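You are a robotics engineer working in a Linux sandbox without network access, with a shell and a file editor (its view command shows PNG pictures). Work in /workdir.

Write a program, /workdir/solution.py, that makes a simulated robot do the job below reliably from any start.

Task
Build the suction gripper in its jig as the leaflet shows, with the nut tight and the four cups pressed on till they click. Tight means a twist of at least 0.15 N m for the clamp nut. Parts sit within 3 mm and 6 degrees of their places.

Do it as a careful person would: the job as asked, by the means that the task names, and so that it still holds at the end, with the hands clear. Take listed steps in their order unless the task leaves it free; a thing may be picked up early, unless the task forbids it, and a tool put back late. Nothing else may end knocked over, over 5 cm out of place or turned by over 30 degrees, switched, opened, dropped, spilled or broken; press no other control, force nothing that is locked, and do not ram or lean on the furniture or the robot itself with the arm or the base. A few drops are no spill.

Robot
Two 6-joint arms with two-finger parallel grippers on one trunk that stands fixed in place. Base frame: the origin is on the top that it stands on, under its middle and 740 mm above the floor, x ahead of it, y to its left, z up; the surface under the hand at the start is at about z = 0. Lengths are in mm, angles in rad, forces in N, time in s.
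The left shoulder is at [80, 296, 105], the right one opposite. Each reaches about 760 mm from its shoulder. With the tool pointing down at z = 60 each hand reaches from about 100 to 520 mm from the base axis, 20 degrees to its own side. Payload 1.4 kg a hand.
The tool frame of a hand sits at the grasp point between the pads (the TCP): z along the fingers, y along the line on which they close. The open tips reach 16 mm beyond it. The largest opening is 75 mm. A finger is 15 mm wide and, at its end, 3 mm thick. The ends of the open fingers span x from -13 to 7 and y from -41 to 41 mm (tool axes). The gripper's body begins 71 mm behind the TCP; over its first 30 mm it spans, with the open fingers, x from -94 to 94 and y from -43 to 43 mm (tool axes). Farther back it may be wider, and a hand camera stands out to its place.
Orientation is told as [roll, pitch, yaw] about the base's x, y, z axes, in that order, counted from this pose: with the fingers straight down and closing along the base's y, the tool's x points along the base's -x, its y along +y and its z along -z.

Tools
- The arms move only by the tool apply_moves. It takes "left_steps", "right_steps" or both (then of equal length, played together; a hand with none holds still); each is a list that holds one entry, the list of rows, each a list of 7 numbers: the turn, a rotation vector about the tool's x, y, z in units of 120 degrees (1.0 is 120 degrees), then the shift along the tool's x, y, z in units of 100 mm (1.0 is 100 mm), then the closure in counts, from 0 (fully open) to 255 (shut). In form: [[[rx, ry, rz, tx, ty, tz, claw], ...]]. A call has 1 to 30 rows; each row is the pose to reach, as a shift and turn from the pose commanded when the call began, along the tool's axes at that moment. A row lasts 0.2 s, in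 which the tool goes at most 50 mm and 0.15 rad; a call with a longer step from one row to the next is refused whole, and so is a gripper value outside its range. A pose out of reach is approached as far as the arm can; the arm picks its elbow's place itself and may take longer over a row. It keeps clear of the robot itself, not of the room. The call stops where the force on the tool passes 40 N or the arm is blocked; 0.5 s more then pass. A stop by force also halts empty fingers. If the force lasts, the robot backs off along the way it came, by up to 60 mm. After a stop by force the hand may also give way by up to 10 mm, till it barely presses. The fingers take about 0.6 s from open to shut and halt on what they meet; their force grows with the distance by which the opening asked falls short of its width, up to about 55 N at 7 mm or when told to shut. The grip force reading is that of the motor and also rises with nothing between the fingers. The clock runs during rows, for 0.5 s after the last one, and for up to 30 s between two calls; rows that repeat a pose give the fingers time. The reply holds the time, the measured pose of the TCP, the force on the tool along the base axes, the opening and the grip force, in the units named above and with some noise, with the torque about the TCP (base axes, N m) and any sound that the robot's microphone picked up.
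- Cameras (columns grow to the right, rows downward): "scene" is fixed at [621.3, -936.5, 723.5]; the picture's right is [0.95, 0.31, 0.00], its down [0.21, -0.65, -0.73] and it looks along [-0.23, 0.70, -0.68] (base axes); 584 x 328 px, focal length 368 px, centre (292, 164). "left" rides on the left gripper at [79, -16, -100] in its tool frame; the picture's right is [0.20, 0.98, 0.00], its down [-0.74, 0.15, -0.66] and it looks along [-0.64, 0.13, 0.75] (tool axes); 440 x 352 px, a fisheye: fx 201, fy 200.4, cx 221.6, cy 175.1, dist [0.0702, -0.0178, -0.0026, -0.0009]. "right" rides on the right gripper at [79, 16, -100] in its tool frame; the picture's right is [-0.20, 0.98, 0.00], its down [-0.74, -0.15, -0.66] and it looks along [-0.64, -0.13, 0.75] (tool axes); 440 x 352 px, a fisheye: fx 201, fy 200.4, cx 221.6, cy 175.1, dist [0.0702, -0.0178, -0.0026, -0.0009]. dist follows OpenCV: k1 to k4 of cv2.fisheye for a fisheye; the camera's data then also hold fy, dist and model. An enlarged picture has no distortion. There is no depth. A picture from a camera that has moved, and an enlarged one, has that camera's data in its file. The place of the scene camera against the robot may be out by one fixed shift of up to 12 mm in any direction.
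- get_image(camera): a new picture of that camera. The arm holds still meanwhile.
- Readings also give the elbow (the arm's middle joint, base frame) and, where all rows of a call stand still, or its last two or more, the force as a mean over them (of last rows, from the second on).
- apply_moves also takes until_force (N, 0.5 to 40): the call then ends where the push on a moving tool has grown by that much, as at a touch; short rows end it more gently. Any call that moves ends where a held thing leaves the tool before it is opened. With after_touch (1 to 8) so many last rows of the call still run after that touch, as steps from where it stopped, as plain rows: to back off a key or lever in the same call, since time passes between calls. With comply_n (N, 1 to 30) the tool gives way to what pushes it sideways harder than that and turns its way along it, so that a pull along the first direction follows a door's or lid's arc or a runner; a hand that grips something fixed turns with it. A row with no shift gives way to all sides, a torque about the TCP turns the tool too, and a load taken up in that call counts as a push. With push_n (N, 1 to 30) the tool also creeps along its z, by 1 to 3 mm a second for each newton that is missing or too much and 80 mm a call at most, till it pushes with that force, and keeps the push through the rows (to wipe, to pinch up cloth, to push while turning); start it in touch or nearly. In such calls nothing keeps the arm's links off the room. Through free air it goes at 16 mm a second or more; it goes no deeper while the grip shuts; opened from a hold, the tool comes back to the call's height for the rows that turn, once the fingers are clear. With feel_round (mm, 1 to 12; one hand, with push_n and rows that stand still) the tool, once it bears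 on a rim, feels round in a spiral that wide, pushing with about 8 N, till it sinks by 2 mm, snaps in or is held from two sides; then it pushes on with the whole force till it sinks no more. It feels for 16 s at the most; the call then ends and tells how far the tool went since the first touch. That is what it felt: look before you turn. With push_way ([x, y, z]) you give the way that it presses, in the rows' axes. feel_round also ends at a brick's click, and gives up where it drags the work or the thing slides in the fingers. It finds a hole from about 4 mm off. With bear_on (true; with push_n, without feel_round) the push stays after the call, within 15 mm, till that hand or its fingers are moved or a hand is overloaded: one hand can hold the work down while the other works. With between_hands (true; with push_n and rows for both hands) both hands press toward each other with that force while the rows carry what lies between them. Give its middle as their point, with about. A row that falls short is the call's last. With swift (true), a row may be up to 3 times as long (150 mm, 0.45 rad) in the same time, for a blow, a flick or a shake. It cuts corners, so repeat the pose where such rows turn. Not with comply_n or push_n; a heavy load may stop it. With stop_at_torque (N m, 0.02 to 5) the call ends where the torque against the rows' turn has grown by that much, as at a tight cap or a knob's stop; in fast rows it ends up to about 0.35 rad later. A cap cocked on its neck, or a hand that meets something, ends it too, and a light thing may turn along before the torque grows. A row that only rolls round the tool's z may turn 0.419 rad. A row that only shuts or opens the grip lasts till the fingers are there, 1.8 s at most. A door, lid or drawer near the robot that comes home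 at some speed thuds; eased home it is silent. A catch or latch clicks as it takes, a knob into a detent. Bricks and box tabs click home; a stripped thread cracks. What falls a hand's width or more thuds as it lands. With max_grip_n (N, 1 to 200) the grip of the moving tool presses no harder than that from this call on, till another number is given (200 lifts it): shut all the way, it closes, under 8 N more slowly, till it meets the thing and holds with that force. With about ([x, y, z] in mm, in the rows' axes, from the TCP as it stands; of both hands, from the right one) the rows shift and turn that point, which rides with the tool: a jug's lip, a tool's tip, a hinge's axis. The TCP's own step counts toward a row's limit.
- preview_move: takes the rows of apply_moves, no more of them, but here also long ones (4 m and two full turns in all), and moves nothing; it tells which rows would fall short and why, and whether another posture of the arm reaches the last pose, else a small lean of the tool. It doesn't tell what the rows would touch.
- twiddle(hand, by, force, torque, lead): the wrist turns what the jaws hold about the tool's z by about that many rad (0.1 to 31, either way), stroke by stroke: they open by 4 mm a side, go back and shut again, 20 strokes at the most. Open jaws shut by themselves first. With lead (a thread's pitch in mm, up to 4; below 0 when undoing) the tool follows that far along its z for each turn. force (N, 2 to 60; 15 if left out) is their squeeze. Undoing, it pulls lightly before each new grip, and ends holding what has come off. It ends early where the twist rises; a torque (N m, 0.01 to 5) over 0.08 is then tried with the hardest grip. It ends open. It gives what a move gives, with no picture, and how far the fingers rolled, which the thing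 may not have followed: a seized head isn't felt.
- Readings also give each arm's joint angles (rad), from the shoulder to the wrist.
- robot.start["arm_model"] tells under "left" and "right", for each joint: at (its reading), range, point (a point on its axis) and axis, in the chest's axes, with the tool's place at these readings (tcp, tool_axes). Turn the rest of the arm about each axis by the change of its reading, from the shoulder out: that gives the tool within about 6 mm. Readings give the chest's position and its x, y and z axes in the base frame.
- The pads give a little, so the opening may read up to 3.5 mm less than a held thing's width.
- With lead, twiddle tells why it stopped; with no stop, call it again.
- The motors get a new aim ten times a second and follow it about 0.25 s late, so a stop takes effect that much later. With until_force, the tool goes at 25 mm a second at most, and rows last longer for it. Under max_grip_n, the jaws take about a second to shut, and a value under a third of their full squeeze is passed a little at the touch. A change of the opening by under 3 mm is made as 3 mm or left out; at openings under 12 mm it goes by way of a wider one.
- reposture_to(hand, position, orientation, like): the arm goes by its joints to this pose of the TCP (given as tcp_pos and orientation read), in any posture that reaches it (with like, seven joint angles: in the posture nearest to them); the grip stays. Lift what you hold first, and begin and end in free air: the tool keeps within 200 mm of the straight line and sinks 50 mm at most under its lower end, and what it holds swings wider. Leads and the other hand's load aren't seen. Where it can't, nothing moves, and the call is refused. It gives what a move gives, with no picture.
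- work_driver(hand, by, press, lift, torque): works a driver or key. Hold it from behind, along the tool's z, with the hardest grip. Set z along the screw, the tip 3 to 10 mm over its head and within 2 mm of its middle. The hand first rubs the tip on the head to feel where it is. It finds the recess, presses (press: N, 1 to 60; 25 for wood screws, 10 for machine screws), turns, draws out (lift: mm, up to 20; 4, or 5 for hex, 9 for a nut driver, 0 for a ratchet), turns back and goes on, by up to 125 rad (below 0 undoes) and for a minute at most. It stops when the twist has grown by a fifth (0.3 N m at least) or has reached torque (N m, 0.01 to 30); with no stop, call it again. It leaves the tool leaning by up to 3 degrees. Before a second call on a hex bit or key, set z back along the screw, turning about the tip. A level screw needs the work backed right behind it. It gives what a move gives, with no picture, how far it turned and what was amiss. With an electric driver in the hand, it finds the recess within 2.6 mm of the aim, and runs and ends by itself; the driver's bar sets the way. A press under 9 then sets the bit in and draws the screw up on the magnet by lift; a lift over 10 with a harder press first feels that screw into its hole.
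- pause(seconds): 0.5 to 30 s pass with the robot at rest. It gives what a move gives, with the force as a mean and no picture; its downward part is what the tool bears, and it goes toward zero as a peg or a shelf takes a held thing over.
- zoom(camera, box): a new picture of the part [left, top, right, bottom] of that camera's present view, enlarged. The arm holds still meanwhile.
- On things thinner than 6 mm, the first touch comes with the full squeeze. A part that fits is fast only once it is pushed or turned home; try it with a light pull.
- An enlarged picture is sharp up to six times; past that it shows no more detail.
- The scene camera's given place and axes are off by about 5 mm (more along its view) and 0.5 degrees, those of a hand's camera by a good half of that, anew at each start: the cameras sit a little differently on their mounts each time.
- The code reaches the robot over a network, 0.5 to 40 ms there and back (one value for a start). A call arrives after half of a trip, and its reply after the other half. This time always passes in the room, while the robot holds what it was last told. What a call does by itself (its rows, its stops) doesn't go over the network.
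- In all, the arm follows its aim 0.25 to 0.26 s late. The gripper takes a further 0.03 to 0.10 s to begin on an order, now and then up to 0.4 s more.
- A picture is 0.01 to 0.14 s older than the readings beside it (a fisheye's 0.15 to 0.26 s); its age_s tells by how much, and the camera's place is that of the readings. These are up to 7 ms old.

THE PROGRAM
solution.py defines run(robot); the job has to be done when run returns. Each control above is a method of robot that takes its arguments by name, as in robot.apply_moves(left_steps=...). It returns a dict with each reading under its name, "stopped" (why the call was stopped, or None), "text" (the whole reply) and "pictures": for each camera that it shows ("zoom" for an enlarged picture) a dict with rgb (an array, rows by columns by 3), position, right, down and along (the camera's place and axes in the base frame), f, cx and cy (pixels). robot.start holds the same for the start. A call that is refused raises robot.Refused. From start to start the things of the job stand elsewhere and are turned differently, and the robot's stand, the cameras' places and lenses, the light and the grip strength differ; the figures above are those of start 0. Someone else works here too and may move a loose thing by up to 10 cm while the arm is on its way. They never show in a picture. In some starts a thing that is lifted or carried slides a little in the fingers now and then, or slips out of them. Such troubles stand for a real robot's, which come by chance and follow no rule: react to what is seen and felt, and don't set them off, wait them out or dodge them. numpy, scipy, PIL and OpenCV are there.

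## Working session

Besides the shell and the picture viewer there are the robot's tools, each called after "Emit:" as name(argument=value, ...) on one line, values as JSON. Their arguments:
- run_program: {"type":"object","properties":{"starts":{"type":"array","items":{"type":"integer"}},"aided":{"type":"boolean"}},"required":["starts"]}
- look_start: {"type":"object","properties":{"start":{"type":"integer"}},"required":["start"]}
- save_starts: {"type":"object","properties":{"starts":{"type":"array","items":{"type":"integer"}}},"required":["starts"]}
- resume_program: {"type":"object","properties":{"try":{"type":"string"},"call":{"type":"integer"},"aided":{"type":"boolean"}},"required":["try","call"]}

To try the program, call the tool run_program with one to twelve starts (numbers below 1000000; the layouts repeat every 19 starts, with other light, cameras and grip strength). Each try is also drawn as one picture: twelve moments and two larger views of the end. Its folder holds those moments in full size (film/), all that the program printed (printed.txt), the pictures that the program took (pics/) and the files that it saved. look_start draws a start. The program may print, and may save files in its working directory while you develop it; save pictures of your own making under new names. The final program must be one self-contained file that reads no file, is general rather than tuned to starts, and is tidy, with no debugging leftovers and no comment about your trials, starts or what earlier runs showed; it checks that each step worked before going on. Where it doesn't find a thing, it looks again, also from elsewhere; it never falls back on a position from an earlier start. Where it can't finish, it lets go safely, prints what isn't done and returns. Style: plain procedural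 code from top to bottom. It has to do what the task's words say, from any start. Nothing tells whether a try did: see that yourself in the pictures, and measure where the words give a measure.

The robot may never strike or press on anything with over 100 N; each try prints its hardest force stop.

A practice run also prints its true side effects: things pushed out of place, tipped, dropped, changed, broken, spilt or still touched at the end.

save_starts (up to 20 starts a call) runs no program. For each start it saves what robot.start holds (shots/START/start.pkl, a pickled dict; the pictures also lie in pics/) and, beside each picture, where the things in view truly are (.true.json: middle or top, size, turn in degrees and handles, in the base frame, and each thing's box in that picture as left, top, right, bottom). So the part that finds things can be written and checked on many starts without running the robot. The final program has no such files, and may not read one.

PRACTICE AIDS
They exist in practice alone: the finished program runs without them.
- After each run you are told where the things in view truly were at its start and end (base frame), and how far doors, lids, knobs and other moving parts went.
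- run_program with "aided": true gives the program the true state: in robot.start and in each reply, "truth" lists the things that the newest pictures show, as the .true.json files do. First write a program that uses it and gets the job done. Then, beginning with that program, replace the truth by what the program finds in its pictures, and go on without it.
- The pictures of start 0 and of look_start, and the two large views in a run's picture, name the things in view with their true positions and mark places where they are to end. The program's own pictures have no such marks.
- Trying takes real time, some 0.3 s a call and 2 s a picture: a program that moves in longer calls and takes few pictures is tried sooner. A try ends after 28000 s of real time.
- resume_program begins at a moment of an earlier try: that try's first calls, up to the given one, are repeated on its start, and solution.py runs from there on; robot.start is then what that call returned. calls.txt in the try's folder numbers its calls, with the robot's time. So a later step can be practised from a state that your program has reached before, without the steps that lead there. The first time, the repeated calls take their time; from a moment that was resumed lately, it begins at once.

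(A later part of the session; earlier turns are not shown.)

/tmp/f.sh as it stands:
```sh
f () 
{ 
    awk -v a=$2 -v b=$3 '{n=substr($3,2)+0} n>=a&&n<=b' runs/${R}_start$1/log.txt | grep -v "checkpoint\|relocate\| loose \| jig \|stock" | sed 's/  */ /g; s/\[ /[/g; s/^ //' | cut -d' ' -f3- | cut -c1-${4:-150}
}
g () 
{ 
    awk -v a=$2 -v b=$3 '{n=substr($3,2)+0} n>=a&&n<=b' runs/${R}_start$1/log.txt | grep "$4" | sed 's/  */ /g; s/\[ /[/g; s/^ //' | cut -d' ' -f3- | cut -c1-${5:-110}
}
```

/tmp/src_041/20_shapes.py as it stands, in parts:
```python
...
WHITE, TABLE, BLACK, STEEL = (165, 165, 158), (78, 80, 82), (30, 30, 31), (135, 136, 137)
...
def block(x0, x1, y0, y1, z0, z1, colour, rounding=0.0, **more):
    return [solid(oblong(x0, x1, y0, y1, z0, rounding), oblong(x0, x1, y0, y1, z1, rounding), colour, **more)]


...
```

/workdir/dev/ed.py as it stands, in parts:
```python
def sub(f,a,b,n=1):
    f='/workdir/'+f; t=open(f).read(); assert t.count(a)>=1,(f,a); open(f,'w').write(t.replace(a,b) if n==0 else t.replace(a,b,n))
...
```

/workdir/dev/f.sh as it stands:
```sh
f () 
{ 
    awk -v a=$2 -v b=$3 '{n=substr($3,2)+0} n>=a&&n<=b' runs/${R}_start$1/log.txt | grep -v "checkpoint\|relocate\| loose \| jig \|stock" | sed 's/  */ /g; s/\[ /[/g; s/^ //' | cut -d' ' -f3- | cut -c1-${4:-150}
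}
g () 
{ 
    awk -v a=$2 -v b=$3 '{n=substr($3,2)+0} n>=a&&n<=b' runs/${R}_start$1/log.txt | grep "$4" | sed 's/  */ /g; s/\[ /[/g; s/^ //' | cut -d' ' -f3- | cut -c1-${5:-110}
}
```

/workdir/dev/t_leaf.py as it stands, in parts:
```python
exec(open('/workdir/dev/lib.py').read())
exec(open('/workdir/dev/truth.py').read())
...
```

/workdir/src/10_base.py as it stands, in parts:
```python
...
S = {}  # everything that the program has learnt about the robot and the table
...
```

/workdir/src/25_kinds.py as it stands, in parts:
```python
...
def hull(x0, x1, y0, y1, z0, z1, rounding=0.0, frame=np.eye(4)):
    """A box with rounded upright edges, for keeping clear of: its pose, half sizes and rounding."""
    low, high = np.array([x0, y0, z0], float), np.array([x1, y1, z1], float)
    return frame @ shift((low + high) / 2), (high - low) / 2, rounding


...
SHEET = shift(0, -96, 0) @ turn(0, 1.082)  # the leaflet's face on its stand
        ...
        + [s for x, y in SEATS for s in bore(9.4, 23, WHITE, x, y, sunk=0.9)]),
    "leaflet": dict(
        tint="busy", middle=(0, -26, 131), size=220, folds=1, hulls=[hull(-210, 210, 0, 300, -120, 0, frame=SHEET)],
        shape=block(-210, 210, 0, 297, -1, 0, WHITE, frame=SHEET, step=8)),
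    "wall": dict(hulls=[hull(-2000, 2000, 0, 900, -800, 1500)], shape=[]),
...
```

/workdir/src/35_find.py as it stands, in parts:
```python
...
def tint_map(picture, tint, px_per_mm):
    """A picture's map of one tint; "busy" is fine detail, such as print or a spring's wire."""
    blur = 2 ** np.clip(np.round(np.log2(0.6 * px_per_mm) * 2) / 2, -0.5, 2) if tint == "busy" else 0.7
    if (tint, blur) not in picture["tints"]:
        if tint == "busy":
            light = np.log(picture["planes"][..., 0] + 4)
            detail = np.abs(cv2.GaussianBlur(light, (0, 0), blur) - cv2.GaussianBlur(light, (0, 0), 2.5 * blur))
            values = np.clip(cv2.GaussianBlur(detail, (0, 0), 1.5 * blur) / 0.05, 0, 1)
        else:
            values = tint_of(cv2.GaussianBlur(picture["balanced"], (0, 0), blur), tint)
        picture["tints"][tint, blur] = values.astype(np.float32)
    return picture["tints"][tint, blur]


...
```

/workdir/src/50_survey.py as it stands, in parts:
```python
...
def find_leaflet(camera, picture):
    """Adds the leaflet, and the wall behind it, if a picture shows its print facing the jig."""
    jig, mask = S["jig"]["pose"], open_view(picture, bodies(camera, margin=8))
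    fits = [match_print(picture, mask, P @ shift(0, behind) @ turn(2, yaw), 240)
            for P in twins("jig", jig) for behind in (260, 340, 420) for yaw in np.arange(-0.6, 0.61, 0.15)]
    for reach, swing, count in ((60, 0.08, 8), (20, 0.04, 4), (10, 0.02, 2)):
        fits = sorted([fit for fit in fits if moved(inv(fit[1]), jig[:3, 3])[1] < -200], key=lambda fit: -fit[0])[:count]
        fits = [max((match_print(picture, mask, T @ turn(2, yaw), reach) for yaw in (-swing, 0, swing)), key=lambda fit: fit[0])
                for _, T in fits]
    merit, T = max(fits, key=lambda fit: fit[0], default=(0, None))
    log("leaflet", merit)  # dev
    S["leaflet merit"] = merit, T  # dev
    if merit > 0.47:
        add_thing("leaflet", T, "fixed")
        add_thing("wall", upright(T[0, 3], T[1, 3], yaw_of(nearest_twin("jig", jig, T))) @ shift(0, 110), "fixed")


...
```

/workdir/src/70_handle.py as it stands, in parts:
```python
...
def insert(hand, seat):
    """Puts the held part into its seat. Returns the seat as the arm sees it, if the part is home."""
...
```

View /tmp/m.png

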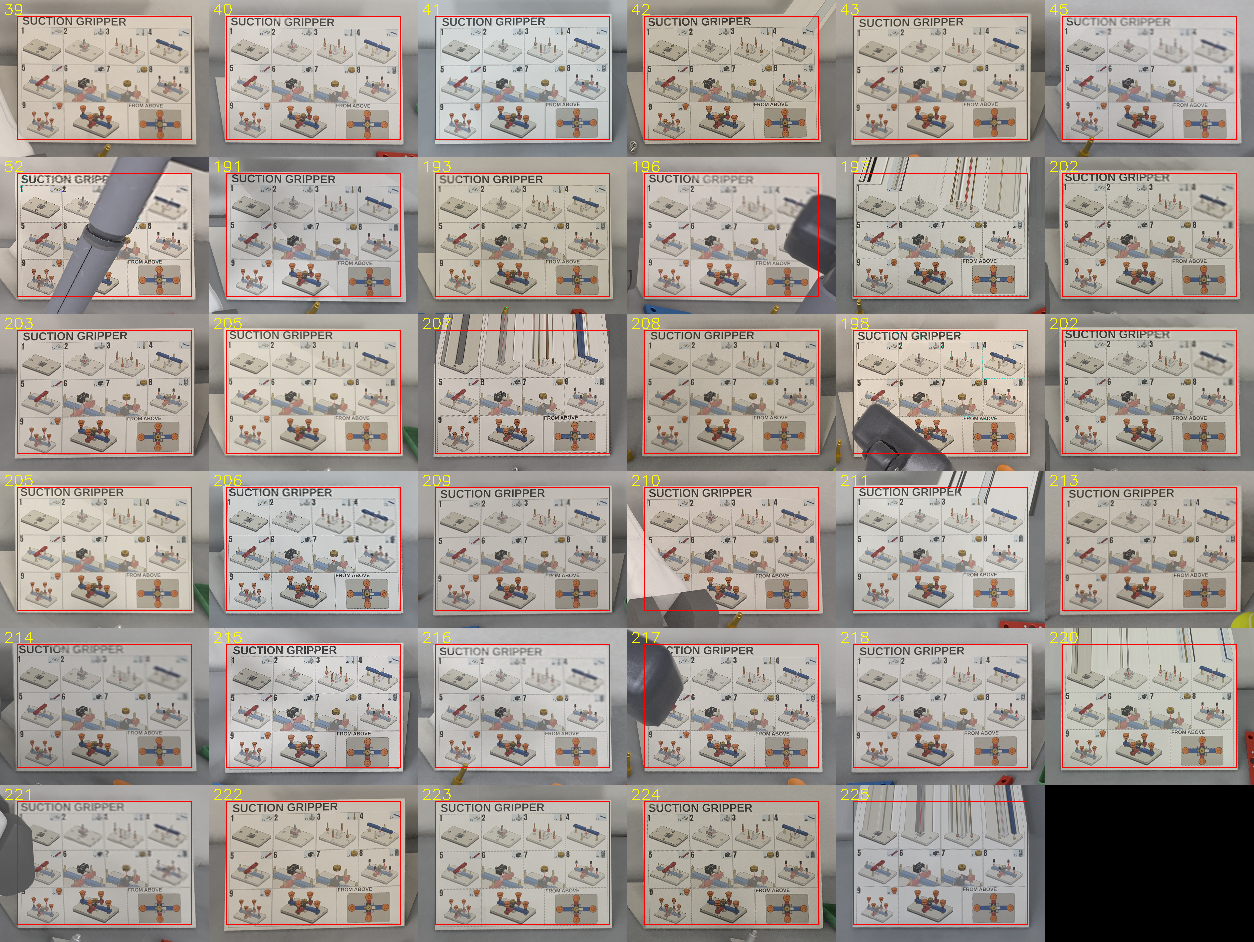

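```bash
cd /workdir && cat > /tmp/e1.py <<'EOF'
import sys; sys.path.insert(0,'/workdir/dev')
from ed import *
sub('src/25_kinds.py','''    "leaflet": dict(
        tint="busy", middle=(0, -26, 131), size=220, folds=1, hulls=[hull(-210, 210, 0, 300, -120, 0, frame=SHEET)],
        shape=block(-210, 210, 0, 297, -1, 0, WHITE, frame=SHEET, step=8)),''','''    "leaflet": dict(hulls=[hull(-210, 210, 0, 300, -120, 0, frame=SHEET)], shape=block(-210, 210, 0, 297, -1, 0, WHITE, frame=SHEET, step=8)),''')
sub('src/35_find.py',"such as print or a spring's wire","such as a spring's wire")
sub('src/50_survey.py','''    S["leaflet merit"] = merit, T  # dev
''','')
EOF
python3 /tmp/e1.py; cat src/60_plan.py; source dev/f.sh; R=043; f 220 316 340 170; echo; f 215 640 660 170; grep -n "cup" runs/043_start215/log.txt | grep "add\|FORGET\|lost" | cut -c1-140
```

```text
# ------------------------------------------------------- choosing how to hold

PAD = np.array([-0.5, 0, 7.0])  # the middle of the pads' grip, in the tool's axes
TIP = np.array([4.0, 0, 15.0])
ALL_ROUND = np.radians(np.arange(0, 360, 15))
TILTS = np.radians([0, 12, 24, 35, 45, 52])
# the tilt (degrees) and the loss of depth of grips for hard places
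STRETCHES = [(-12, 0), (-24, 0), (-36, 0), (-24, 6), (-12, 6), (0, 6), (12, 6), (24, 6), (36, 6), (48, 6), (53, 6), (58, 6)]

FIRM, SNUG = (2, 1, 4, 0.015, 0.04, 0.02), (0.6, 0.4, 3, 0.005, 0.01, 0.005)

# width: between the pads; holds: the points to grip; spare: points to grip where those can't be reached;
# headings: where the fingers' back edges may point; play: how far a part may shift and turn in the fingers;
# entry: how far above its seat it first meets what takes it; keys: the points that have to meet their mates.
GRIPS = {
    "hub": dict(width=14, holds=[(0, 0, 42)], spare=[(0, 0, 52)], headings=ALL_ROUND, play=(2, 1, 4, 0.015, 0.04, 0.07),
                entry=12.5, keys=[(25, 25, 0), (-25, -25, 0)]),
    "stem": dict(width=10, holds=[(0, 0, 42)], spare=[(0, 0, 55)], headings=ALL_ROUND, play=FIRM, entry=12.5, keys=[(0, 0, 0)]),
    "long arm": dict(width=24, holds=[(-23, 0, 13), (23, 0, 13)], headings=[0, np.pi], play=(2, 1, 4, 0.015, 0.06, 0.02),
                     entry=49, keys=[(95, 0, 0), (-95, 0, 0)]),
    "short arm": dict(width=24, holds=[(0, y, 13) for y in (-32, -26, 26, 32)], headings=[np.pi / 2, -np.pi / 2],
                      play=(2, 1, 4, 0.015, 0.06, 0.02), entry=49, keys=[(0, 60, 0), (0, -60, 0)]),
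    "ejector": dict(width=48, holds=[(0, 0, 14)], headings=[0, np.pi], play=FIRM, entry=31, keys=[(0, 17, 0), (0, -17, 0)]),
    "nut": dict(width=30, holds=[(0, 0, 14)], spare=[(0, 0, 9)], headings=ALL_ROUND, play=SNUG, entry=9, keys=[(0, 0, 0)]),
    "spring": dict(width=16, holds=[(0, 0, 15)], spare=[(0, 0, 21)], headings=ALL_ROUND, play=SNUG, entry=33, keys=[(0, 0, 0)]),
    "cup": dict(width=40, squeeze=18, give=12, holds=[(0, 0, 22)], spare=[(0, 0, 28), (0, 0, 18)], headings=ALL_ROUND,
                play=(2, 1.5, 3, 0.07, 0.1, 0.02), entry=9, keys=[(0, 0, 0)]),
}


def wide_gap(kind):
    return min(GRIPS[kind]["width"] + 17, 75)


def narrow_gap(kind):
    return GRIPS[kind]["width"] + 9


def grasp_at(hold, headings, tilt, loss):
    """Tool poses in a part's axes; loss says how much less deep the part sits between the pads."""
    return shift(*hold) @ turn(2, headings) @ turn(1, -tilt) @ DOWN @ shift(-PAD - [0, 0, loss])


def grasps(kind):
    """Tool poses on a standing part, as (class, turn about the part's axis); how awkward each class is; and which are plain.

    A round part is held alike from all sides, so one class has them all. Only a plain grip will do for seating a part.
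    """
    about, poses, awkward = GRIPS[kind], [], []
    groups = [[heading] for heading in about["headings"]] if KINDS[kind]["folds"] else [about["headings"]]
    plain = [(hold, tilt, 0) for hold in about["holds"] for tilt in TILTS]
    rare = [(hold, np.radians(tilt), loss) for hold in about["holds"] + about.get("spare", []) for tilt, loss in STRETCHES]
    for (hold, tilt, loss), headings in itertools.product(plain + rare, groups):
        poses.append(grasp_at(hold, headings, tilt, loss))
        awkward.append(((tilt - 0.21) / 0.3) ** 2 + norm(np.array(hold[:2])) / 30 + loss)
    return np.array(poses), np.array(awkward), np.arange(len(poses)) < len(plain) * len(groups)


def clears_table(kind, tools):
    lowest = clearance(tools.reshape(-1, 4, 4), gripper_balls(S["main"], wide_gap(kind)), [])[1]
    return (lowest.reshape(tools.shape[:-2]) > 1.5) & (tools[..., 2, 2] < -0.42)


def fallen_grasps(kind, rest):
    """The same for a part that has fallen over; any grip is plain that keeps clear of the table and of the part's wider end."""
    about, headings = GRIPS[kind], ALL_ROUND[::12 if is_lying(rest) else 2]
    choices = list(itertools.product(about["holds"] + about["spare"], np.radians(np.arange(-178, 180, 4)), (0, 3, 6)))
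    poses = np.array([grasp_at(hold, headings, tilt, loss) for hold, tilt, loss in choices])
    room, _ = clearance(poses[:, 0], gripper_balls(S["main"], about["width"] + 2), KINDS[kind]["hulls"])
    able = (room > 0) & clears_table(kind, rest @ poses).any(1)
    return poses[able], np.array([0.5 * loss for _, _, loss in choices])[able], able[able]


def effort(hand, tools, gap, hulls, rise=0.0):
    """How hard it is to put the open gripper at each pose, coming from rise (mm) above; inf where it can't be done."""
    flat = tools.reshape(-1, 4, 4)
    q, cost = angles_for(hand, flat), np.full(len(flat), np.inf)
    able = np.flatnonzero(in_range(q, 0.02) & in_range(angles_for(hand, backed(flat, rise))) & (flat[:, 2, 2] < -0.4))
    balls, rooms, own = gripper_balls(hand, gap), np.full(len(flat), 20.0), np.full(len(flat), 20.0)
    for height in (0, 25, 55):
        if len(able):
            poses = backed(flat[able], height)
            room, lowest = clearance(poses, balls, hulls, 20.0)
            angles = angles_for(hand, poses)
            own[able] = np.minimum(own[able], own_room(hand, np.where(np.isnan(angles), q[able], angles), gap))
            rooms[able] = np.minimum(rooms[able], room)
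            able = able[(rooms[able] > 1.5) & (own[able] > -4) & (lowest > 1.2)]
    strain = 1.5 * q[able, 4] ** 2 + 0.15 * q[able, 5] ** 2 + 3 * np.maximum(1 - q[able, 2], 0) + 2 * np.maximum(q[able, 2] - 2.3, 0)
    cost[able] = strain + 5 * np.exp(-np.minimum(rooms, own + 1.5)[able] / 5) + 6 * np.maximum(-own[able], 0)
    return cost.reshape(tools.shape[:-2])


def can_press(hand, tools, force):
    """Whether the arm may be ordered so far beyond each pose that it presses down with a force."""
    q = np.nan_to_num(angles_for(hand, tools.reshape(-1, 4, 4)))
    orders = q - force * np.array([jacobian(hand, one)[2] for one in q]) / STIFFNESS
    return (in_range(orders, -0.03) & (own_room(hand, orders, 40) > 0)).reshape(tools.shape[:-2])


def seating_effort(thing, tools):
    """How hard it is for the main hand to seat a part with the tool at each pose."""
    main, kind = S["main"], thing["kind"]
    cost = effort(main, tools, narrow_gap(kind), surroundings(main, [thing]), GRIPS[kind]["entry"] + 12)
    if kind == "nut":
        cost[tools[..., 2, 2] > -0.995] = np.inf  # the hand has to turn it about its own axis
    if kind == "cup":
        cost[~can_press(main, tools, 30)] = np.inf
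    return cost


def resting_places(thing, count, rest):
    """Poses on free parts of the table at which a part can be set down for a new grip, and how cramped each is."""
    jig, hulls = S["jig"]["pose"], thing_hulls([thing]) + arm_hulls("left")[:2] + arm_hulls("right")[:2]
    table = things("wall")[0]["pose"]
    spots = np.c_[S["dice"].uniform([60, -560, -np.pi], [520, 560, np.pi], (40 * count, 3))]
    poses = np.array([upright(*place) for place in spots])
    local = moved(inv(table), poses[:, :3, 3])
    reach = norm(poses[:, :2, 3] - S[S["main"]]["base"][:2])
    poses = poses[(local[:, 1] > -740) & (np.abs(local[:, 0] - moved(inv(table), jig[:3, 3])[0]) < 480) & (reach > 170) & (reach < 500)]
    room, _ = clearance(poses, load_balls(thing["kind"], rest), hulls, 40.0)
    poses, room = poses[room > 14], room[room > 14]
    return poses[:count] @ rest, 2 * np.exp(-room[:count] / 20)


def righting_effort(hand, thing, tools):
    """For each grip on a fallen part: how hard it is to set it down so that it stands, or lies if it was upside down; and where."""
    kind = thing["kind"]
    leans = np.outer((0, 0.1, 0.2, 0.3) if is_lying(thing["pose"]) else (1.5, 1.7, 1.85), (1, -1)).ravel()
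    tips = np.array([tipped(kind, lean) for lean in leans])
    choice = clears_table(kind, tips[:, None] @ tools).argmax(0)
    poses, tight = resting_places(thing, 150, tips[0])
    places = poses[:, None] @ inv(tips[0]) @ tips[choice]
    cost = effort(hand, places @ tools, wide_gap(kind), surroundings(hand, [thing])) + 2 * tight[:, None] + choice // 2
    return cost.min(0), list(places[cost.argmin(0), np.arange(len(tools))])


def plan(thing, seat):
    """The first step of the best way to bring a part to its seat, by way of the table if need be; with no seat, to move it aside.

    Returns the hand, the tool's pose on the part, and where to set it down (None for the seat); or None.
    """
    kind, rest = thing["kind"], rest_of(thing["kind"], thing["pose"])
    tools, awkward, plain = fallen_grasps(kind, rest) if lean_of(rest) else grasps(kind)
    hulls, onward, places = {hand: surroundings(hand, [thing]) for hand in HANDS}, {}, {}
    taking = {hand: effort(hand, on_table(kind, thing["pose"]) @ tools, wide_gap(kind), hulls[hand])
              + thing["failures"].count(hand) * S["dice"].uniform(0.5, 3, tools.shape[:2]) for hand in HANDS}
    useful = plain | np.any([taking[hand].min(1) < np.inf for hand in HANDS], axis=0)
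    tools, awkward, plain, taking = tools[useful], awkward[useful], plain[useful], {hand: taking[hand][useful] for hand in HANDS}
    for hand in HANDS:
        onward[hand], places[hand] = np.full(len(tools), np.inf), [None] * len(tools)
        if lean_of(rest):
            onward[hand], places[hand] = righting_effort(hand, thing, tools[:, 0])
        elif hand == S["main"] and seat is not None:
            onward[hand][plain] = seating_effort(thing, twins(kind, seat)[:, None] @ tools[plain, 0]).min(0)
        onward[hand] += awkward
    if min((taking[hand].min(1) + onward[hand]).min() for hand in HANDS) > 5:
        poses, tight = resting_places(thing, 60 if KINDS[kind]["folds"] or is_lying(rest) else 25, rest)
        resting = {hand: effort(hand, poses[:, None, None] @ tools, wide_gap(kind), hulls[hand]).min(2) for hand in HANDS}
        for _ in range(3 if len(poses) else 0):
            ahead = tight + (0 if seat is None else 3 + np.min([(resting[hand] + onward[hand]).min(1) for hand in HANDS], axis=0))
            for hand in HANDS:
                through = resting[hand] + ahead[:, None] + 0.3 * awkward
                for k in np.flatnonzero(through.min(0) < onward[hand]):
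                    onward[hand][k], places[hand][k] = through[:, k].min(), poses[through[:, k].argmin()]
    totals = {hand: taking[hand] + onward[hand][:, None] for hand in HANDS}
    hand = min(HANDS, key=lambda hand: totals[hand].min())
    k, side = np.unravel_index(totals[hand].argmin(), totals[hand].shape)
    log("plan", kind, thing["pose"][:2, 3], hand, "cost", round(totals[hand].min(), 1), "tilt", round(np.degrees(np.pi - lean_of(thing["pose"] @ tools[k, side]))), "to", None if places[hand][k] is None else places[hand][k][:2, 3], *(["FALLEN", round(np.degrees(lean_of(rest))), "->", round(np.degrees(lean_of(places[hand][k])))] if lean_of(rest) else []))  # dev
    return (hand, tools[k, side], places[hand][k]) if totals[hand].min() < np.inf else None
#316 inspect short arm 0.85 [-0.16 -0.29 -0.66 2.65 2.33 -3.95]
#316 plan ejector [661.38 -381.96] right cost 8.4 tilt 45 to [417.47 -0.69]
#319 measure ejector 0.94 [-0.11 0.14 0.13] z 1.62 0
#322 measure ejector 0.93 [-0.12 0.07 0.05] z 1.23 0
#322 second [-0.78 0.94 -0.19 0. ]
#324 settle [1.0] [1.65 -0.82 0.15 -8.29 8.04 2.82]
#326 closed 47.4 [1.5 -1. 1.93 4.71 0.49 0.93] [1.62 0. 1.95 0. 0.53 0. ]
#328 HEARD stopped in row 9 (right hand): the held thing left the tool; the commanded pose is now the measured one
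#329 UNLOAD ejector 0.0
#330 FORGET ejector [597.97 -164.55 170.37]
#333 search right [614.09 -175.62 15. ] 90 69 ['ejector']
#334 close-up ejector 0.8 [651.9 -257.81] 0
#334 add ejector [651.9 -257.81 0. ] 72.33703129531175
#334 plan ejector [651.9 -257.81] left cost inf tilt 0 to [317.42 61.61]
#334 plan cup [577.38 -171.52] right cost 0.6 tilt 24 to [497.53 -449.65]
#336 leaflet 1.0 46 [1.18 4.52 0.07 -0.15 -0.49 2.57]
#337 measure cup 1.0 [-0.07 -0.03 0.11] z 1.46 0
#340 measure cup 0.91 [-0.08 -0.03 0.09] z 1.03 0
#340 second [-0.58 -0.99 -0.39 0. ]

#640 SLID cup 0.58 0.75 [0.33 -0.13 -0.38 17.68 8.24 -2.08]
#640 in hand 0.75 [0.33 -0.13 -0.38 17.68 8.24 -2.08] 737
#640 miss 0.47
#640 hover [0.57 0.49 17.31 15.44 -18.89 0.28] [1.2 -1.2 1.5]
#641 sunk [0.44 0.32 6.98 15.71 13.73 -0.94] [-1.2 -1.3 0.9]
#642 wiggled [-1.23 -0.87 4.23 13.56 26.49 -2.34] [-1.6 -1. 1.3]
#643 down [0.98 -0.11 2.1 3.82 -7.89 -1.03] [1.5 0.7 2.7]
#645 HEARD heard: snap
#649 inspect cup 0.77 [0.16 -0.03 0.04 0.3 -0.73 -1.17]
#649 plan cup [773.62 -363.06] left cost inf tilt 0 to [229.94 157.1 ]
19:  40   12 #14 add cup [ 666.51 -329.58    0.  ] 6.250503277482553e-08
20:  40   12 #14 add cup [ 608.18 -255.16    0.  ] 6.4667426237384615e-06
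21:  40   12 #14 add cup [ 767.34 -364.68    0.  ] -1.0973620611946202e-07
22:  40   12 #14 add cup [ 497.59 -298.96    0.  ] -1.559368592227356e-07
548:1045  997 #540    lost cup []
555:1052 1002 #544    lost cup [array([-70.29,  73.28])]
```

```bash
cd /workdir && cat src/40_arm.py; sed -n 1,29p src/25_kinds.py
```

```text
# ---------------------------------------------------- where the hands truly are
# The readings are off by a turn in each joint, the sag of the shoulder, and the seats of the arm and the gripper.

SAG = 1.8e-5  # rad for each mm of reach
DOUBT = np.r_[[0.06] * 6, 0.5, 20, 20, 6, 0.008, 0.008, 0.02, [8] * 3, [0.01] * 3]
SHOULDER = np.array([0, 1, 0, 0, 0, 0])


def note(reply):
    """Takes in the readings and sounds of a reply."""
    for hand, side in zip(HANDS, (-1, 1)):
        read = np.eye(4)
        read[:3, :3] = Rotation.from_euler("xyz", reply[hand + "_orientation"]).as_matrix()
        read = shift(reply[hand + "_tcp_pos"]) @ read @ DOWN
        q = (np.delete(reply[hand + "_joint angles"], 2) - [0, 0, 0, 0, np.pi / 2, 0]) * [side, 1, 1, 1, side, side]
        rough, weight = forward(hand, q), np.array([20] * 3 + [3000] * 3)
        miss = np.r_[read[:3, 3] - rough[:3, 3], vector(read @ inv(rough))[3:]] * weight
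        J = jacobian(hand, q) * weight[:, None]
        S[hand].update(q=q + np.linalg.solve(J.T @ J + 1e6 * np.eye(6), J.T @ miss), gap=reply[hand + "_finger_gap"],
                       force=np.array(reply[hand + "_wrist_force"]), torque=np.array(reply[hand + "_ft_torque"]))
    S["heard"] += " ".join(line for line in reply["text"].splitlines() if not re.match(r"(left|right)(_| joints)|chest |t:", line))
    S["t"] = reply["t"]  # dev
    return reply


def reach_of(q):
    """How far out the wrist is; the shoulder's load grows with it."""
    return LINKS[1][2] * np.sin(q[..., 1:2]) + LINKS[2][2] * np.sin(q[..., 1:2] + q[..., 2:3] - 0.24)


def true_frames(hand, q=None):
    arm = S[hand]
    q = (arm["q"] if q is None else q) + arm["offsets"]
    frames = [arm["stand"] @ F for F in link_frames(hand, q + arm["sag"] * reach_of(q))]
    return frames[:5] + [frames[5] @ arm["mount"]]


def tool_at(hand, q=None):
    """The true pose of the tool, now or at other angles."""
    return true_frames(hand, q)[5]


def angles_for(hand, T):
    arm = S[hand]
    q = inverse(hand, inv(arm["stand"]) @ T @ inv(arm["mount"]))
    return q - arm["sag"] * reach_of(q) - arm["offsets"]


def adopt(hand, errors):
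    arm = S[hand]
    arm.update(errors=errors, offsets=errors[:6], sag=SAG * (1 + errors[6]) * SHOULDER,
               stand=shift(arm["base"]) @ motion(errors[7:13]) @ shift(-arm["base"]),
               mount=arm["told lens"] @ motion(errors[13:]) @ inv(arm["lens"]))


def learn_errors(hand):
    """Fits an arm's errors to its sightings of the jig, and to the heights at which it saw parts stand."""
    arm = S[hand]
    q, seen, weights = (np.array([s[key] for s in arm["sightings"]]) for key in ("q", "seen", "weight"))
    levels = np.reshape(arm["levels"], (-1, 9))

    def misses(errors):
        adopt(hand, errors)
        off = inv(S["jig"]["pose"]) @ tool_at(hand, q) @ arm["lens"] @ seen
        off = np.c_[off[:, :3, 3], Rotation.from_matrix(off[:, :3, :3]).as_rotvec()]
        up = (tool_at(hand, levels[:, :6]) @ arm["lens"])[:, 2]
        heights = np.sum(up[:, :3] * levels[:, 6:], 1) + up[:, 3]
        return np.r_[np.einsum("nij,ni->nj", weights, off).ravel(), heights / 0.8, errors / DOUBT]

    adopt(hand, least_squares(misses, arm["errors"], x_scale=DOUBT, loss="soft_l1", f_scale=2, max_nfev=25).x)
    S["rms"] = misses(arm["errors"])[:-19].std()  # dev


# ------------------------------------------------------------ keeping clear

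FOOT_ZONE = [drum(38, 0, 170), hull(-44, 44, -116, 116, -50, 62, 38), hull(-50, 50, -81, 81, 0, 82, 49)]
MAST_ZONE = [drum(58, -50, 53), drum(25, 0, 100), drum(26, 0, 900, MAST)]
FOREARM = np.array([(0, 0, z, 38) for z in range(-245, 1, 49)] + [(60, 0, -245, 46), (55, 0, -205, 42)], float)


def arm_hulls(hand, q=None):
    F = true_frames(hand, q)
    foot = S[hand]["stand"] @ shift(*S[hand]["base"][:2])
    return [drum(48, 0, 150, foot), hull(-40, 40, -105, 105, 0, 4, frame=foot), drum(42, -264, 45, F[1]),
            hull(-40, 105, -42, 42, -285, -165, frame=F[2]), drum(38, -245, 40, F[2]), drum(50, -74, 45, F[3]),
            drum(40, -200, -100, F[5] @ shift(-44)), hull(-94, 10, -70, 70, -101, -42, frame=F[5]),
            hull(-45, 7, -55, 55, -42, 16, frame=F[5]), hull(0, 95, -30, 30, -135, -85, frame=F[5])]


def gripper_balls(hand, gap):
    """The gripper as balls (x, y, z, radius) in the tool's axes; those of the fingers are mere points."""
    cuts, balls = np.array(FINGER_CUTS[::-1]), []
    for z in (16, 13.5, 8, 1, -6, -13, -22, -32, -42):
        back, front, recess, thick = (np.interp(z, cuts[:, 0], cuts[:, k]) for k in range(1, 5))
        balls += [(x, side * (gap / 2 + y), z, 0) for x in np.linspace(back, front, 2 + int((front - back) / 14))
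                  for y in (recess, thick) for side in (1, -1)]
    for x in np.linspace(-83, -1, 5):
        balls += [(x, y, -55, 14) for y in np.linspace(-1, 1, 5) * (gap / 2 + 19)]
        balls += [(x, y, -82, 20) for y in (-27, 0, 27)]
    camera = S[hand]["lens"][:3, 3]
    balls += [(*(camera + (camera - [-10, 0, -135]) * -k / 5), 13) for k in range(1, 5)]
    return np.array(balls + [(*(camera + [4, 0, -5]), 18), (-44, 0, -125, 40), (-44, 0, -175, 46), (-44, 0, -235, 52)])


def load_balls(kind, grip):
    """A held part as balls in the tool's axes."""
    balls = []
    for T, half, rounding in KINDS[kind]["hulls"]:
        radius = min(half)
        lines = [np.linspace(radius - h, h - radius, 1 + int(np.ceil(2 * (h - radius) / max(radius, 8)))) for h in half]
        balls += [(*centre, radius) for centre in moved(grip @ T, np.stack(np.meshgrid(*lines), -1).reshape(-1, 3))]
    return np.array(balls)


def hulls_of(thing):
    return [(thing["pose"] @ T, half, rounding) for T, half, rounding in KINDS[thing["kind"]]["hulls"]]


def thing_hulls(but=()):
    return [one for thing in S["things"] if thing["state"] != "held" and not any(thing is b for b in but) for one in hulls_of(thing)]


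def other_of(hand):
    return HANDS[1 - HANDS.index(hand)]


def obstacles(hand, but=()):
    """The hulls of all that a hand has to keep clear of on its way."""
    other = arm_hulls(other_of(hand))
    return thing_hulls(but) + other[:2] + [(T, half + 15, r + 15) for T, half, r in other[2:]] + arm_hulls(hand)[:2]


def surroundings(hand, but=()):
    """The hulls round a hand at work, the robot's own zone apart; the other arm is taken as parked out of the way."""
    return thing_hulls([*but, *things("mast")]) + [drum(62, 120, 460, shift(*S[other_of(hand)]["base"][:2]))]


def distances(points, one_hull):
    T, half, rounding = one_hull
    d = np.abs((points - T[:3, 3]) @ T[:3, :3]) - half + [rounding, rounding, 0]
    flat = np.hypot(np.maximum(d[..., 0], 0), np.maximum(d[..., 1], 0)) + np.minimum(np.maximum(d[..., 0], d[..., 1]), 0) - rounding
    return np.hypot(np.maximum(flat, 0), np.maximum(d[..., 2], 0)) + np.minimum(np.maximum(flat, d[..., 2]), 0)


def clearance(tools, balls, hulls, most=30.0):
    """For each tool pose, how far its balls stay from the hulls (up to most), and from the table."""
    points = balls[:, :3] @ tools[:, :3, :3].transpose(0, 2, 1) + tools[:, None, :3, 3]
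    middle = np.array([-10, 0, -70])
    middles, extent = tools[:, :3, :3] @ middle + tools[:, :3, 3], (norm(balls[:, :3] - middle) + balls[:, 3]).max()
    lowest, room = (points[..., 2] - balls[:, 3]).min(1), np.full(len(tools), most)
    for one in hulls:
        top = one[0][2, 3] + np.abs(one[0][2, :3]) @ one[1]
        near = np.flatnonzero((distances(middles, one) < extent + room) & (lowest < top + room))
        room[near] = np.minimum(room[near], (distances(points[near], one) - balls[:, 3]).min(1, initial=most))
    return room, lowest


def own_room(hand, q, gap):
    """For each set of angles, how far the arm stays outside the zone that the robot keeps free round its own body."""
    F, balls = link_frames(hand, q), gripper_balls(hand, gap)
    balls[balls[:, 0] > 25, 3] -= 7  # the robot allows for less of the camera
    feet = [(shift(*S[side]["base"][:2]) @ T, half, rounding) for side in HANDS for T, half, rounding in FOOT_ZONE]
    return np.minimum.reduce([clearance(F[5], balls, feet + MAST_ZONE)[0], clearance(F[2], FOREARM, MAST_ZONE)[0] - 8,
                              clearance(inv(F[1]) @ F[5], balls, [drum(72, -264, 45)])[0]])


def balls_now(hand, gap=None):
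    arm = S[hand]
    balls = gripper_balls(hand, max(arm["gap"], gap or 0))
    return np.vstack([balls, load_balls(arm["load"]["kind"], arm["grip"])]) if arm["load"] else balls


def spaced(hand, corners, mm, rad):
    """Joint angles along straight legs between corners, with steps of the tool no longer than given."""
    path = [corners[0]]
    for a, b in zip(corners, corners[1:]):
        T = forward(hand, np.linspace(a, b, 5))
        cosine = (np.einsum("nij,nij->n", T[1:, :3, :3], T[:-1, :3, :3]) - 1) / 2
        steps = 4 * max(norm(np.diff(T[:, :3, 3], axis=0)).max() / mm, np.arccos(np.clip(cosine, -1, 1)).max() / rad)
        path += list(np.linspace(a, b, 1 + int(np.ceil(max(steps, np.abs(b - a).max() / (1.2 * rad), 1))))[1:])


def way_to(hand, goal, gap=None):
    """Corners of a way through the joints' angles that rises over the small things and keeps clear of the rest."""
    start, balls, hulls = S[hand]["q"], balls_now(hand, gap), obstacles(hand)
    others = hulls[:-2]

    def is_clear(corners):
        path = spaced(hand, corners, 12, 0.08)
        tools = tool_at(hand, path)
        room, lowest = clearance(tools, balls, hulls)
        gone = np.r_[0, np.cumsum(norm(np.diff(tools[:, :3, 3], axis=0)))]
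        aside = [norm(tools[:, :2, 3] - tools[end, :2, 3]) for end in (0, -1)]
        wanted = np.minimum.reduce([room[0] - 2 + 0.1 * gone, room[-1] - 2 + 0.1 * (gone[-1] - gone), np.full(len(path), 22)])
        height = np.minimum.reduce([lowest[0] - 4 + 0.5 * aside[0], lowest[-1] - 4 + 0.5 * aside[1], np.full(len(path), 92)])
        if (room < wanted).any() or (lowest < height).any():
            return False
        own = np.minimum(own_room(hand, path, max(S[hand]["gap"], gap or 0)), clearance(true_frames(hand, path)[2], FOREARM, others)[0])
        return own.min() >= min(own[0] - 1, own[-1] - 1, 3)

    def lifted(q, lift, fold):
        return np.clip(q + np.array([0, -lift - fold, fold, 0, 0, 0]), Q_LOW, Q_HIGH)

    ways = [[start, goal]]
    for lift, fold in itertools.product((0.08, 0.16, 0.3, 0.5), (0, 0.3, 0.7)):
        a, b = lifted(start, lift, fold), lifted(goal, lift, fold)
        ways += [[start, a, goal], [start, b, goal], [start, a, b, goal]]
    ways.sort(key=lambda way: np.abs(np.diff(way, axis=0) * [1, 1.5, 1.2, 0.6, 0.5, 0.5]).max(1).sum() + 0.05 * len(way))
    for _ in range(150):
        lift, fold = S["dice"].uniform(0.05, 0.5, 2), S["dice"].uniform(-0.2, 0.8, 2)
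        middle = np.clip((start + goal) / 2 + S["dice"].normal([0, -0.6, 0.2, 0, 0, 0], [0.4, 0.3, 0.4, 0.3, 0.3, 0.6]), Q_LOW, Q_HIGH)
        ways.append([start, lifted(start, lift[0], fold[0]), middle, lifted(goal, lift[1], fold[1]), goal])
    return next((way for way in ways if is_clear(np.array(way))), None)


# ------------------------------------------------------------------- moving

STIFFNESS = np.array([80, 80, 80, 10, 10, 10]) * 1000  # N mm for each rad
FRICTION = np.array([[9, 0, 14, 20, 17, 14], [9, 0, 20, 23, 17, 14]]) / 1000


def lag(q, way):
    """How far friction holds each joint behind its order, going forward (1) or back (-1)."""
    load = np.maximum(reach_of(q), 180) * SHOULDER / 1e6
    return way * np.where(way > 0, FRICTION[0] + 65 * load, FRICTION[1] + 90 * load)


def claw_for(gap):
    return int(np.clip(round(255 * (1 - gap / 75)), 0, 255))


def reset_aim(hand):
    """Orders the arm to where it is, so that its commanded pose is known again."""
    arm = S[hand]
    T = forward(hand, arm["q"])
    angles = Rotation.from_matrix((T @ DOWN)[:3, :3]).as_euler("xyz")
    arm["aim"] = arm["q"]
    with contextlib.suppress(S["robot"].Refused):  # an arm that has stopped short of its own body is ordered there already
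        note(S["robot"].reposture_to(hand=hand, position=T[:3, 3].tolist(), orientation=angles.tolist()))


def send(hand, orders, gap=None, **options):
    """Plays joint orders as rows; gap is the opening asked. Returns False where a call was cut short."""
    arm = S[hand]
    if gap is not None:
        arm["claw"] = claw_for(gap)
    orders = spaced(hand, [arm["aim"], *np.clip(orders, Q_LOW - 0.03, Q_HIGH + 0.03)], 46, 0.14)[1:]
    for rows in np.array_split(orders, -(-len(orders) // 30)):
        steps = [vector(step) for step in inv(forward(hand, arm["aim"])) @ forward(hand, rows)]
        steps = [[*(v[3:] / np.radians(120)), *(v[:3] / 100), arm["claw"]] for v in steps]
        before = len(S["heard"])
        reply = note(S["robot"].apply_moves(**{hand + "_steps": [steps]}, **options))
        arm["aim"] = rows[-1]
        data("send", hand, rows, arm["q"], arm["force"], arm["gap"])  # dev
        if re.sub(r"stops so far: \d+(, the hardest at \d+ N)?", "", S["heard"][before:]).strip(): log("HEARD", S["heard"][before:])  # dev
        if "commanded pose is now the measured one" in S["heard"][before:]:
            arm["aim"] = arm["q"]
            return False
        if reply["stopped"] or re.search("short|out of reach", S["heard"][before:]) or np.abs(arm["q"] - arm["aim"]).max() > 0.07:
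            log("RESYNC", reply["stopped"], (arm["q"] - arm["aim"]) * 1000)  # dev
            reset_aim(hand)
            return False
    return True


def follow(hand, path, gap=None, lead=0.0, **options):
    """Moves along a path of joint angles, leading each joint by its friction, and comes to rest at the end."""
    led = path[1:] + lag(path[1:], np.tanh(np.diff(path, axis=0) * max(len(path) - 1, 1) / 0.004))
    done = send(hand, np.array([*led, led[-1], path[-1]]) + lead, gap, **options)
    if not options and np.abs(S[hand]["q"] - path[-1]).max() > 0.022:
        note(S["robot"].pause(seconds=0.6))  # a stretched arm may still be on its way
    return done


def travel(hand, goal, gap=None):
    """Goes to joint angles by a clear way. Returns whether it got there."""
    way = way_to(hand, goal, gap)
    if way is None: log("no way", hand, S[hand]["q"], goal)  # dev
    return way is not None and follow(hand, spaced(hand, way, 38, 0.115), gap)


def glide(hand, T, gap=None, step=15.0):
    """Goes to a tool pose in a straight line, as nearly as the joints allow."""
    now = tool_at(hand)
    way = vector(inv(now) @ T)
    count = int(np.ceil(max(norm(way[:3]) / step, norm(way[3:]) / 0.08, 1)))
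    path = angles_for(hand, np.array([between(now, T, k / count) for k in range(1, count + 1)]))
    path = np.clip(path[~np.isnan(path).any(1)], Q_LOW - 0.02, Q_HIGH + 0.02)
    return len(path) > 0 and follow(hand, np.vstack([S[hand]["q"], path]), gap)


def lowered(hand, q, depth):
    """The angles at which the shoulder alone has lowered the tool by depth."""
    return q - depth * SHOULDER / jacobian(hand, q)[2, 1]


def sink(hand, depth):
    """Lowers the tool by the shoulder alone, so that no other joint slips."""
    q = S[hand]["q"]
    path = np.linspace(q, lowered(hand, q, depth), 2 + int(abs(depth) / 3))[1:]
    led = path + lag(path, SHOULDER * np.sign(depth))
    return send(hand, [*led, led[-1], path[-1]])


def bearing(hand, point, force, twist=0.0):
    """How far the orders have to lead the joints for a point of the tool to press with a force and twist (N mm)."""
    J = jacobian(hand, S[hand]["q"])
    torque = np.cross(tool_at(hand)[:3, :3] @ point, force) + [0, 0, twist]
    return np.r_[force, torque] @ J / STIFFNESS


def wiggle(hand, point, push, side, twist=0.0):
    """Presses a point of the tool down while a side force goes round, which shakes a part down a chamfer."""
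    q, angles = S[hand]["q"], np.arange(16) * np.pi / 4
    down = q + lag(q, SHOULDER) + bearing(hand, point, [0, 0, -push])
    rows = [down + bearing(hand, point, [side * np.cos(a), side * np.sin(a), 0], twist * np.sin(1.5 * a)) for a in angles]
    return send(hand, [down, *rows, down, down])


def miss_of(hand, T, points):
    """How far points of the tool will be from their places at T, once it has sunk to that height."""
    drop = tool_at(hand)[2, 3] - T[2, 3]
    then = tool_at(hand, lowered(hand, S[hand]["q"], drop))
    return max(norm(moved(then, points) - moved(T, points)).max(), 25 * norm(vector(inv(then) @ T)[3:]))


def settle(hand, T, height, tolerance, points, rounds=5):
    """Brings the tool to where it has only to sink by height to be at T. Returns how far it will miss.

    It makes the same short descent again and again and corrects its aim each time.
    All joints turn in that descent, so none sticks, and it ends nearly alike each time.
    """
    arm, goal = S[hand], angles_for(hand, T)
    if np.isnan(goal).any():
        return np.inf
    goal, run = lowered(hand, goal, -height), np.array([0.016, 0.03, 0.016, 0, 0, 0.025])
    J = jacobian(hand, goal)[:2]
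    run[3:5] = np.clip(np.linalg.lstsq(J[:, 3:5], -J @ run, rcond=None)[0], -0.05, 0.05)
    trace = []  # dev
    for attempt in range(rounds):
        end = goal + arm["bias"]
        back, ramp = end - run + lag(end, -np.sign(run)), np.linspace(end - run, end, 6) + lag(end, np.sign(run))
        send(hand, [(arm["q"] + 2 * back) / 3, back, *ramp, ramp[-1], end])
        arm["bias"] = np.clip(arm["bias"] + (goal - arm["q"]) * max(0.8 - 0.2 * attempt, 0.45), -0.02, 0.02)
        trace.append(round(float(miss_of(hand, T, points)), 1))  # dev
        if miss_of(hand, T, points) < tolerance * (1 + 0.15 * attempt):
            break
    log("   settle", trace, arm["bias"] * 1000)  # dev
    return miss_of(hand, T, points)


def backing(tools):
    """The way in which a tool leaves a part, for each mm of height: straight up, or along its fingers if it is tipped backward."""
    return np.where(tools[..., 2, :1] > 0.05, tools[..., :3, 2] / tools[..., 2, 2:3], [0, 0, 1])


def backed(tools, height):
    poses = tools.copy()
    poses[..., :3, 3] += height * backing(tools)
    return poses


def above(hand, T, height, gap):
    """A tool pose this much over T; where the arm can't be there, it is tipped or shifted a little."""
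    outward, poses = turn(2, np.arctan2(*(T[:2, 3] - S[hand]["base"][:2])[::-1])), []
    for tip, out in ((0, 0), (0.1, 0), (0, -10), (0, 10), (0.2, 0), (0, -25), (0, 25), (0.3, 0), (0, -45), (0, 45), (0.2, 30), (0.45, 0)):
        P = shift(out * outward[:3, 0]) @ backed(T, height)
        P[:3, :3] = (outward @ turn(1, -tip) @ inv(outward) @ T)[:3, :3]
        poses.append(P)
    q = angles_for(hand, np.array(poses))
    able = in_range(q) * (1 + (own_room(hand, np.nan_to_num(q), gap) > 0))
    return poses[able.argmax()]


def across(profile, colour, z, n=20):
    """A round body that lies along x at height z."""
    return turned(profile, colour, n=n, frame=shift(0, 0, z) @ turn(1, np.pi / 2))


def hull(x0, x1, y0, y1, z0, z1, rounding=0.0, frame=np.eye(4)):
    """A box with rounded upright edges, for keeping clear of: its pose, half sizes and rounding."""
    low, high = np.array([x0, y0, z0], float), np.array([x1, y1, z1], float)
    return frame @ shift((low + high) / 2), (high - low) / 2, rounding


def drum(radius, z0, z1, frame=np.eye(4)):
    return hull(-radius, radius, -radius, radius, z0, z1, radius, frame)


def filled(hulls, margin=0.0):
    """Hulls as a shape that can hide other things."""
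    return [s for T, (x, y, z), rounding in hulls
            for s in block(-x - margin, x + margin, -y - margin, y + margin, -z - margin, z + margin, FINGER,
                           0.9 * rounding, frame=T, marks=0)]


def fingers(gap):
    """Both fingers in the tool's axes, from their back edge, front edge, recess and thickness at each depth."""
    shape = []
    for side in (1, -1):
        cuts = [oblong(back, front, *sorted((side * (gap / 2 + recess), side * (gap / 2 + thick))), z)
```

```bash
cd /workdir && source dev/f.sh; R=043; f 215 534 552 150 | head -24; echo; grep -n "cup" runs/043_start222/log.txt | grep "add\|FORGET\|lost\|plan" | sed 's/  */ /g' | cut -c1-120; echo; grep -h "plan cup" runs/040_start196/log.txt | sed 's/  */ /g'| cut -c1-110; grep -c "left the tool" runs/04[0-3]*/log.txt | grep -v ":0"
```

```text
#534 inspect cup 1.0 [0. 0.11 0.03 5.06 0.77 1.29]
#534 plan cup [610.09 -253.32] right cost 1.1 tilt 24 to None
#536 leaflet 0.87 55 [-2.58 -0.41 0. 0.07 -1.05 2.69]
#537 measure cup 0.95 [-0.11 -0.02 0.18] z 2.01 0
#540 lost cup []
#540 SECOND LOOK FAILED cup
#541 plan cup [609.06 -253.92] right cost 2.8 tilt 35 to None
#544 rests cup [(0.88, 65)]
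#544 close-up cup 0.88 [538.77 -180.65] 65
#544 lost cup [array([-70.29, 73.28])]
#545 rests cup [(0.89, 65)]
#545 measure cup 0.91 [-0.04 0. 0.09] z 9.21 65
#545 plan cup [538.69 -180.71] right cost 5.5 tilt 19 to [329.44 -335. ] FALLEN 67 -> 67
#548 measure cup 0.78 [-0.28 0.32 0.43] z 9.15 65
#551 measure cup 0.81 [-0.15 0.23 0.23] z 9.36 65
#551 second [-0.06 0.43 0.21 0. ]

19: 35 11 #19 add cup [ 517.01 -167.56 0. ] 4.826889156489014e-07
20: 35 11 #19 add cup [ 459.87 -513.09 0. ] -6.277076719711461e-06
21: 35 11 #19 add cup [ 482.19 -390.84 0. ] -2.6463854655600695e-06
22: 35 11 #19 add cup [ 508.58 -463.39 0. ] -4.673743216452919e-06
510:1082 994 #526 plan cup [ 482.53 -390.48] right cost 0.2 tilt 12 to None
543:1138 1051 #560 plan cup [ 460.43 -513.27] right cost 0.3 tilt 12 to None
550:1146 1059 #566 lost cup []
552:1148 1061 #567 plan cup [ 459.99 -512.63] right cost 0.9 tilt 12 to None
557:1156 1066 #570 lost cup [array([-54.42, -90.96])]
561:1181 1066 #571 plan cup [ 405.66 -603.44] right cost 2.8 tilt 25 to [ 395.14 -537.5 ] FALLEN 67 -> 0
572:1211 1123 #591 plan cup [ 395.13 -537.22] right cost 1.2 tilt 12 to None
602:1254 1167 #621 plan cup [ 517.51 -168.21] right cost 0.6 tilt 12 to None
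632:1306 1215 #652 plan cup [ 509.64 -462.17] right cost 0.4 tilt 12 to None

1738 1159 #616 plan cup [ 505.92 -324.61] right cost 0.2 tilt 12 to None
1782 1213 #648 plan cup [ 616.97 -280.01] right cost 3.8 tilt 35 to None
1794 1236 #662 plan cup [ 615.83 -280.98] right cost 4.7 tilt 35 to None
1797 1237 #665 plan cup [ 676.05 -354.23] right cost 2.7 tilt 35 to None
1859 1307 #700 plan cup [ 763.14 -390.2 ] right cost 8.1 tilt 58 to [287.27 117.39]
1880 1342 #718 plan cup [288.04 117.77] right cost 0.2 tilt 12 to None
runs/040_start197/log.txt:1
runs/043_start220/log.txt:2
runs/043_start221/log.txt:2
```

```bash
cd /workdir && cat dev/plans.py; cat dev/t_rake.py | head -30; cat dev/t_drop.py; cat dev/t_r.py
```

```text
exec(open('/workdir/dev/lib.py').read())
from multiprocessing import Pool
W=pickle.load(open('/workdir/dev/worlds2.pkl','rb'))
def world(s):
    state('037_start40'); S['things']=[]; w=list(W[s])
    if not any(k=='jig' for k,T in w): w+=[(k,T) for k,T in W[2] if k in('jig','leaflet','wall','mast')] if s not in (3,15) else [('mast',np.eye(4)),('jig',upright(330,100 if s==15 else -100,np.pi/2)),('wall',upright(760,0,-np.pi/2))]
    for h in HANDS: S[h]['lens']=S[h]['told lens']; adopt(h,np.zeros(19)); S[h]['load']=None; S[h]['q']=S[h]['rest']
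    for k,T in w: add_thing(k,T,'loose' if k in GRIPS else 'fixed')
    S['jig']=things('jig')[0]; S['front']=S['jig']['pose']; S['main']=min(HANDS,key=lambda h:norm(S['jig']['pose'][:2,3]-S[h]['base'][:2]))
def one(s):
    global log
    out=[]; L=[]
    log=lambda *a: L.append(a)
    world(s); t=time.time()
    for kind,seat in seats():
        loose=sorted(things(kind,'loose'),key=lambda t:norm(t['pose'][:2,3]-S[S['main']]['base'][:2]))
        if not loose: continue
        for th in loose:
            step=plan(th,seat)
            if step: break
        else: th=loose[0]
        xy=th['pose'][:2,3]
        if not step: out.append('**%s(%d,%d)'%(kind,*xy))
        elif step[2] is not None or L[-1][5]>6: out.append('%s(%d,%d)%s%s%.0f/t%d'%(kind,*xy,step[0][0],'>' if step[2] is not None else '=',L[-1][5],L[-1][7]))
        th.update(state='built',pose=seat)
    return '%d (%ds) '%(s,time.time()-t)+' '.join(out)
if __name__=='__main__':
    for l in Pool(4).imap(one,[int(a) for a in sys.argv[1:]] or range(19)): print(l)
exec(open('/workdir/dev/lib.py').read())
for run,pat in (('041_start206','checkpoint before 6'),):
    state(run,calls(run,pat)[0]); th=things('short arm')[0]; S['handled']=True
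    approach=lambda *a: True
    glide=sink=follow=rise=review=lambda *a,**k: True
    settle=lambda *a,**k: 0
    for i in range(3):
        t0=time.time(); print(rake(th), th['pose'][:3,3], np.degrees(yaw_of(th['pose'])), time.time()-t0)
        if plan(th,[s for k,s in seats() if k=='short arm'][0]): break
real_plan = plan
def drop(kind, seat, rng):
    for thing in sorted(things(kind, "loose"), key=lambda thing: norm(thing["pose"][:2, 3] - S[S["main"]]["base"][:2])):
        step = real_plan(thing, seat)
        if step and approach(step[0], thing, step[1], wide_gap(kind)) and grab(step[0], thing, step[1]):
            hand = step[0]; arm = S[hand]
            places, tight = resting_places(thing, 200, np.eye(4))
            for place in places[np.argsort(tight + rng.uniform(0, .05, len(tight)))]:
                T = shift(0, 0, rng.uniform(50, 100)) @ place @ turn(1, rng.uniform(0.5, 1.3)) @ inv(arm["grip"])
                if effort(hand, T, 75, surroundings(hand)) < 4 and go_to(hand, angles_for(hand, T)):
                    break
            log("DROP", kind, (tool_at(hand) @ arm["grip"])[:3, 3])
            set_gap(hand, 75); set_gap(hand, 0)
            unload(hand)
            return True
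def run(robot):
    global plan
    robot = Counted(robot)
    begin(robot)
    print(survey())
    rng = np.random.default_rng(int(abs(robot.start["left_tcp_pos"][0]) * 10))
    def stop(thing, seat):
        fallen = [t for t in things(thing["kind"], "loose") if lean_of(t["pose"]) > 0.1]
        if not fallen and S.get("checked"):
            raise Stop
        S["checked"] = not fallen
        if not fallen:
            t = things(thing["kind"], "loose")[-1]; step = real_plan(t, seat)
            if step: approach(step[0], t, step[1], wide_gap(t["kind"])); rise(step[0], 50)
            return stop(thing, seat) if thing["kind"] not in missing() else None
        return real_plan(thing, seat) if thing is fallen[0] else None
    for kind in list(rng.permutation(["hub", "stem", "spring", "cup", "nut"])):
        kind = str(kind); seat = [s for k, s in seats() if k == kind][0]
        plan = real_plan
        checkpoint("drop " + kind)
        if drop(kind, seat, rng):
            search([kind])
            plan, S["checked"] = stop, False
            try:
                if kind not in missing(): bring(kind, seat)
                log("RECOVERY FAILED", kind); print(kind, "failed")
            except Stop:
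                log("RECOVERED", kind); print(kind, "ok")
    withdraw()
def run(robot):
    resume(robot, STATE)
    for hand in HANDS:
        if S[hand]["load"]:
            kind, seat = seats()[len(things(state="built"))]
            if not fit_in(hand, seat) and S[hand]["load"]: unload(hand)
    undone = build()
    withdraw()
    print(undone)
```

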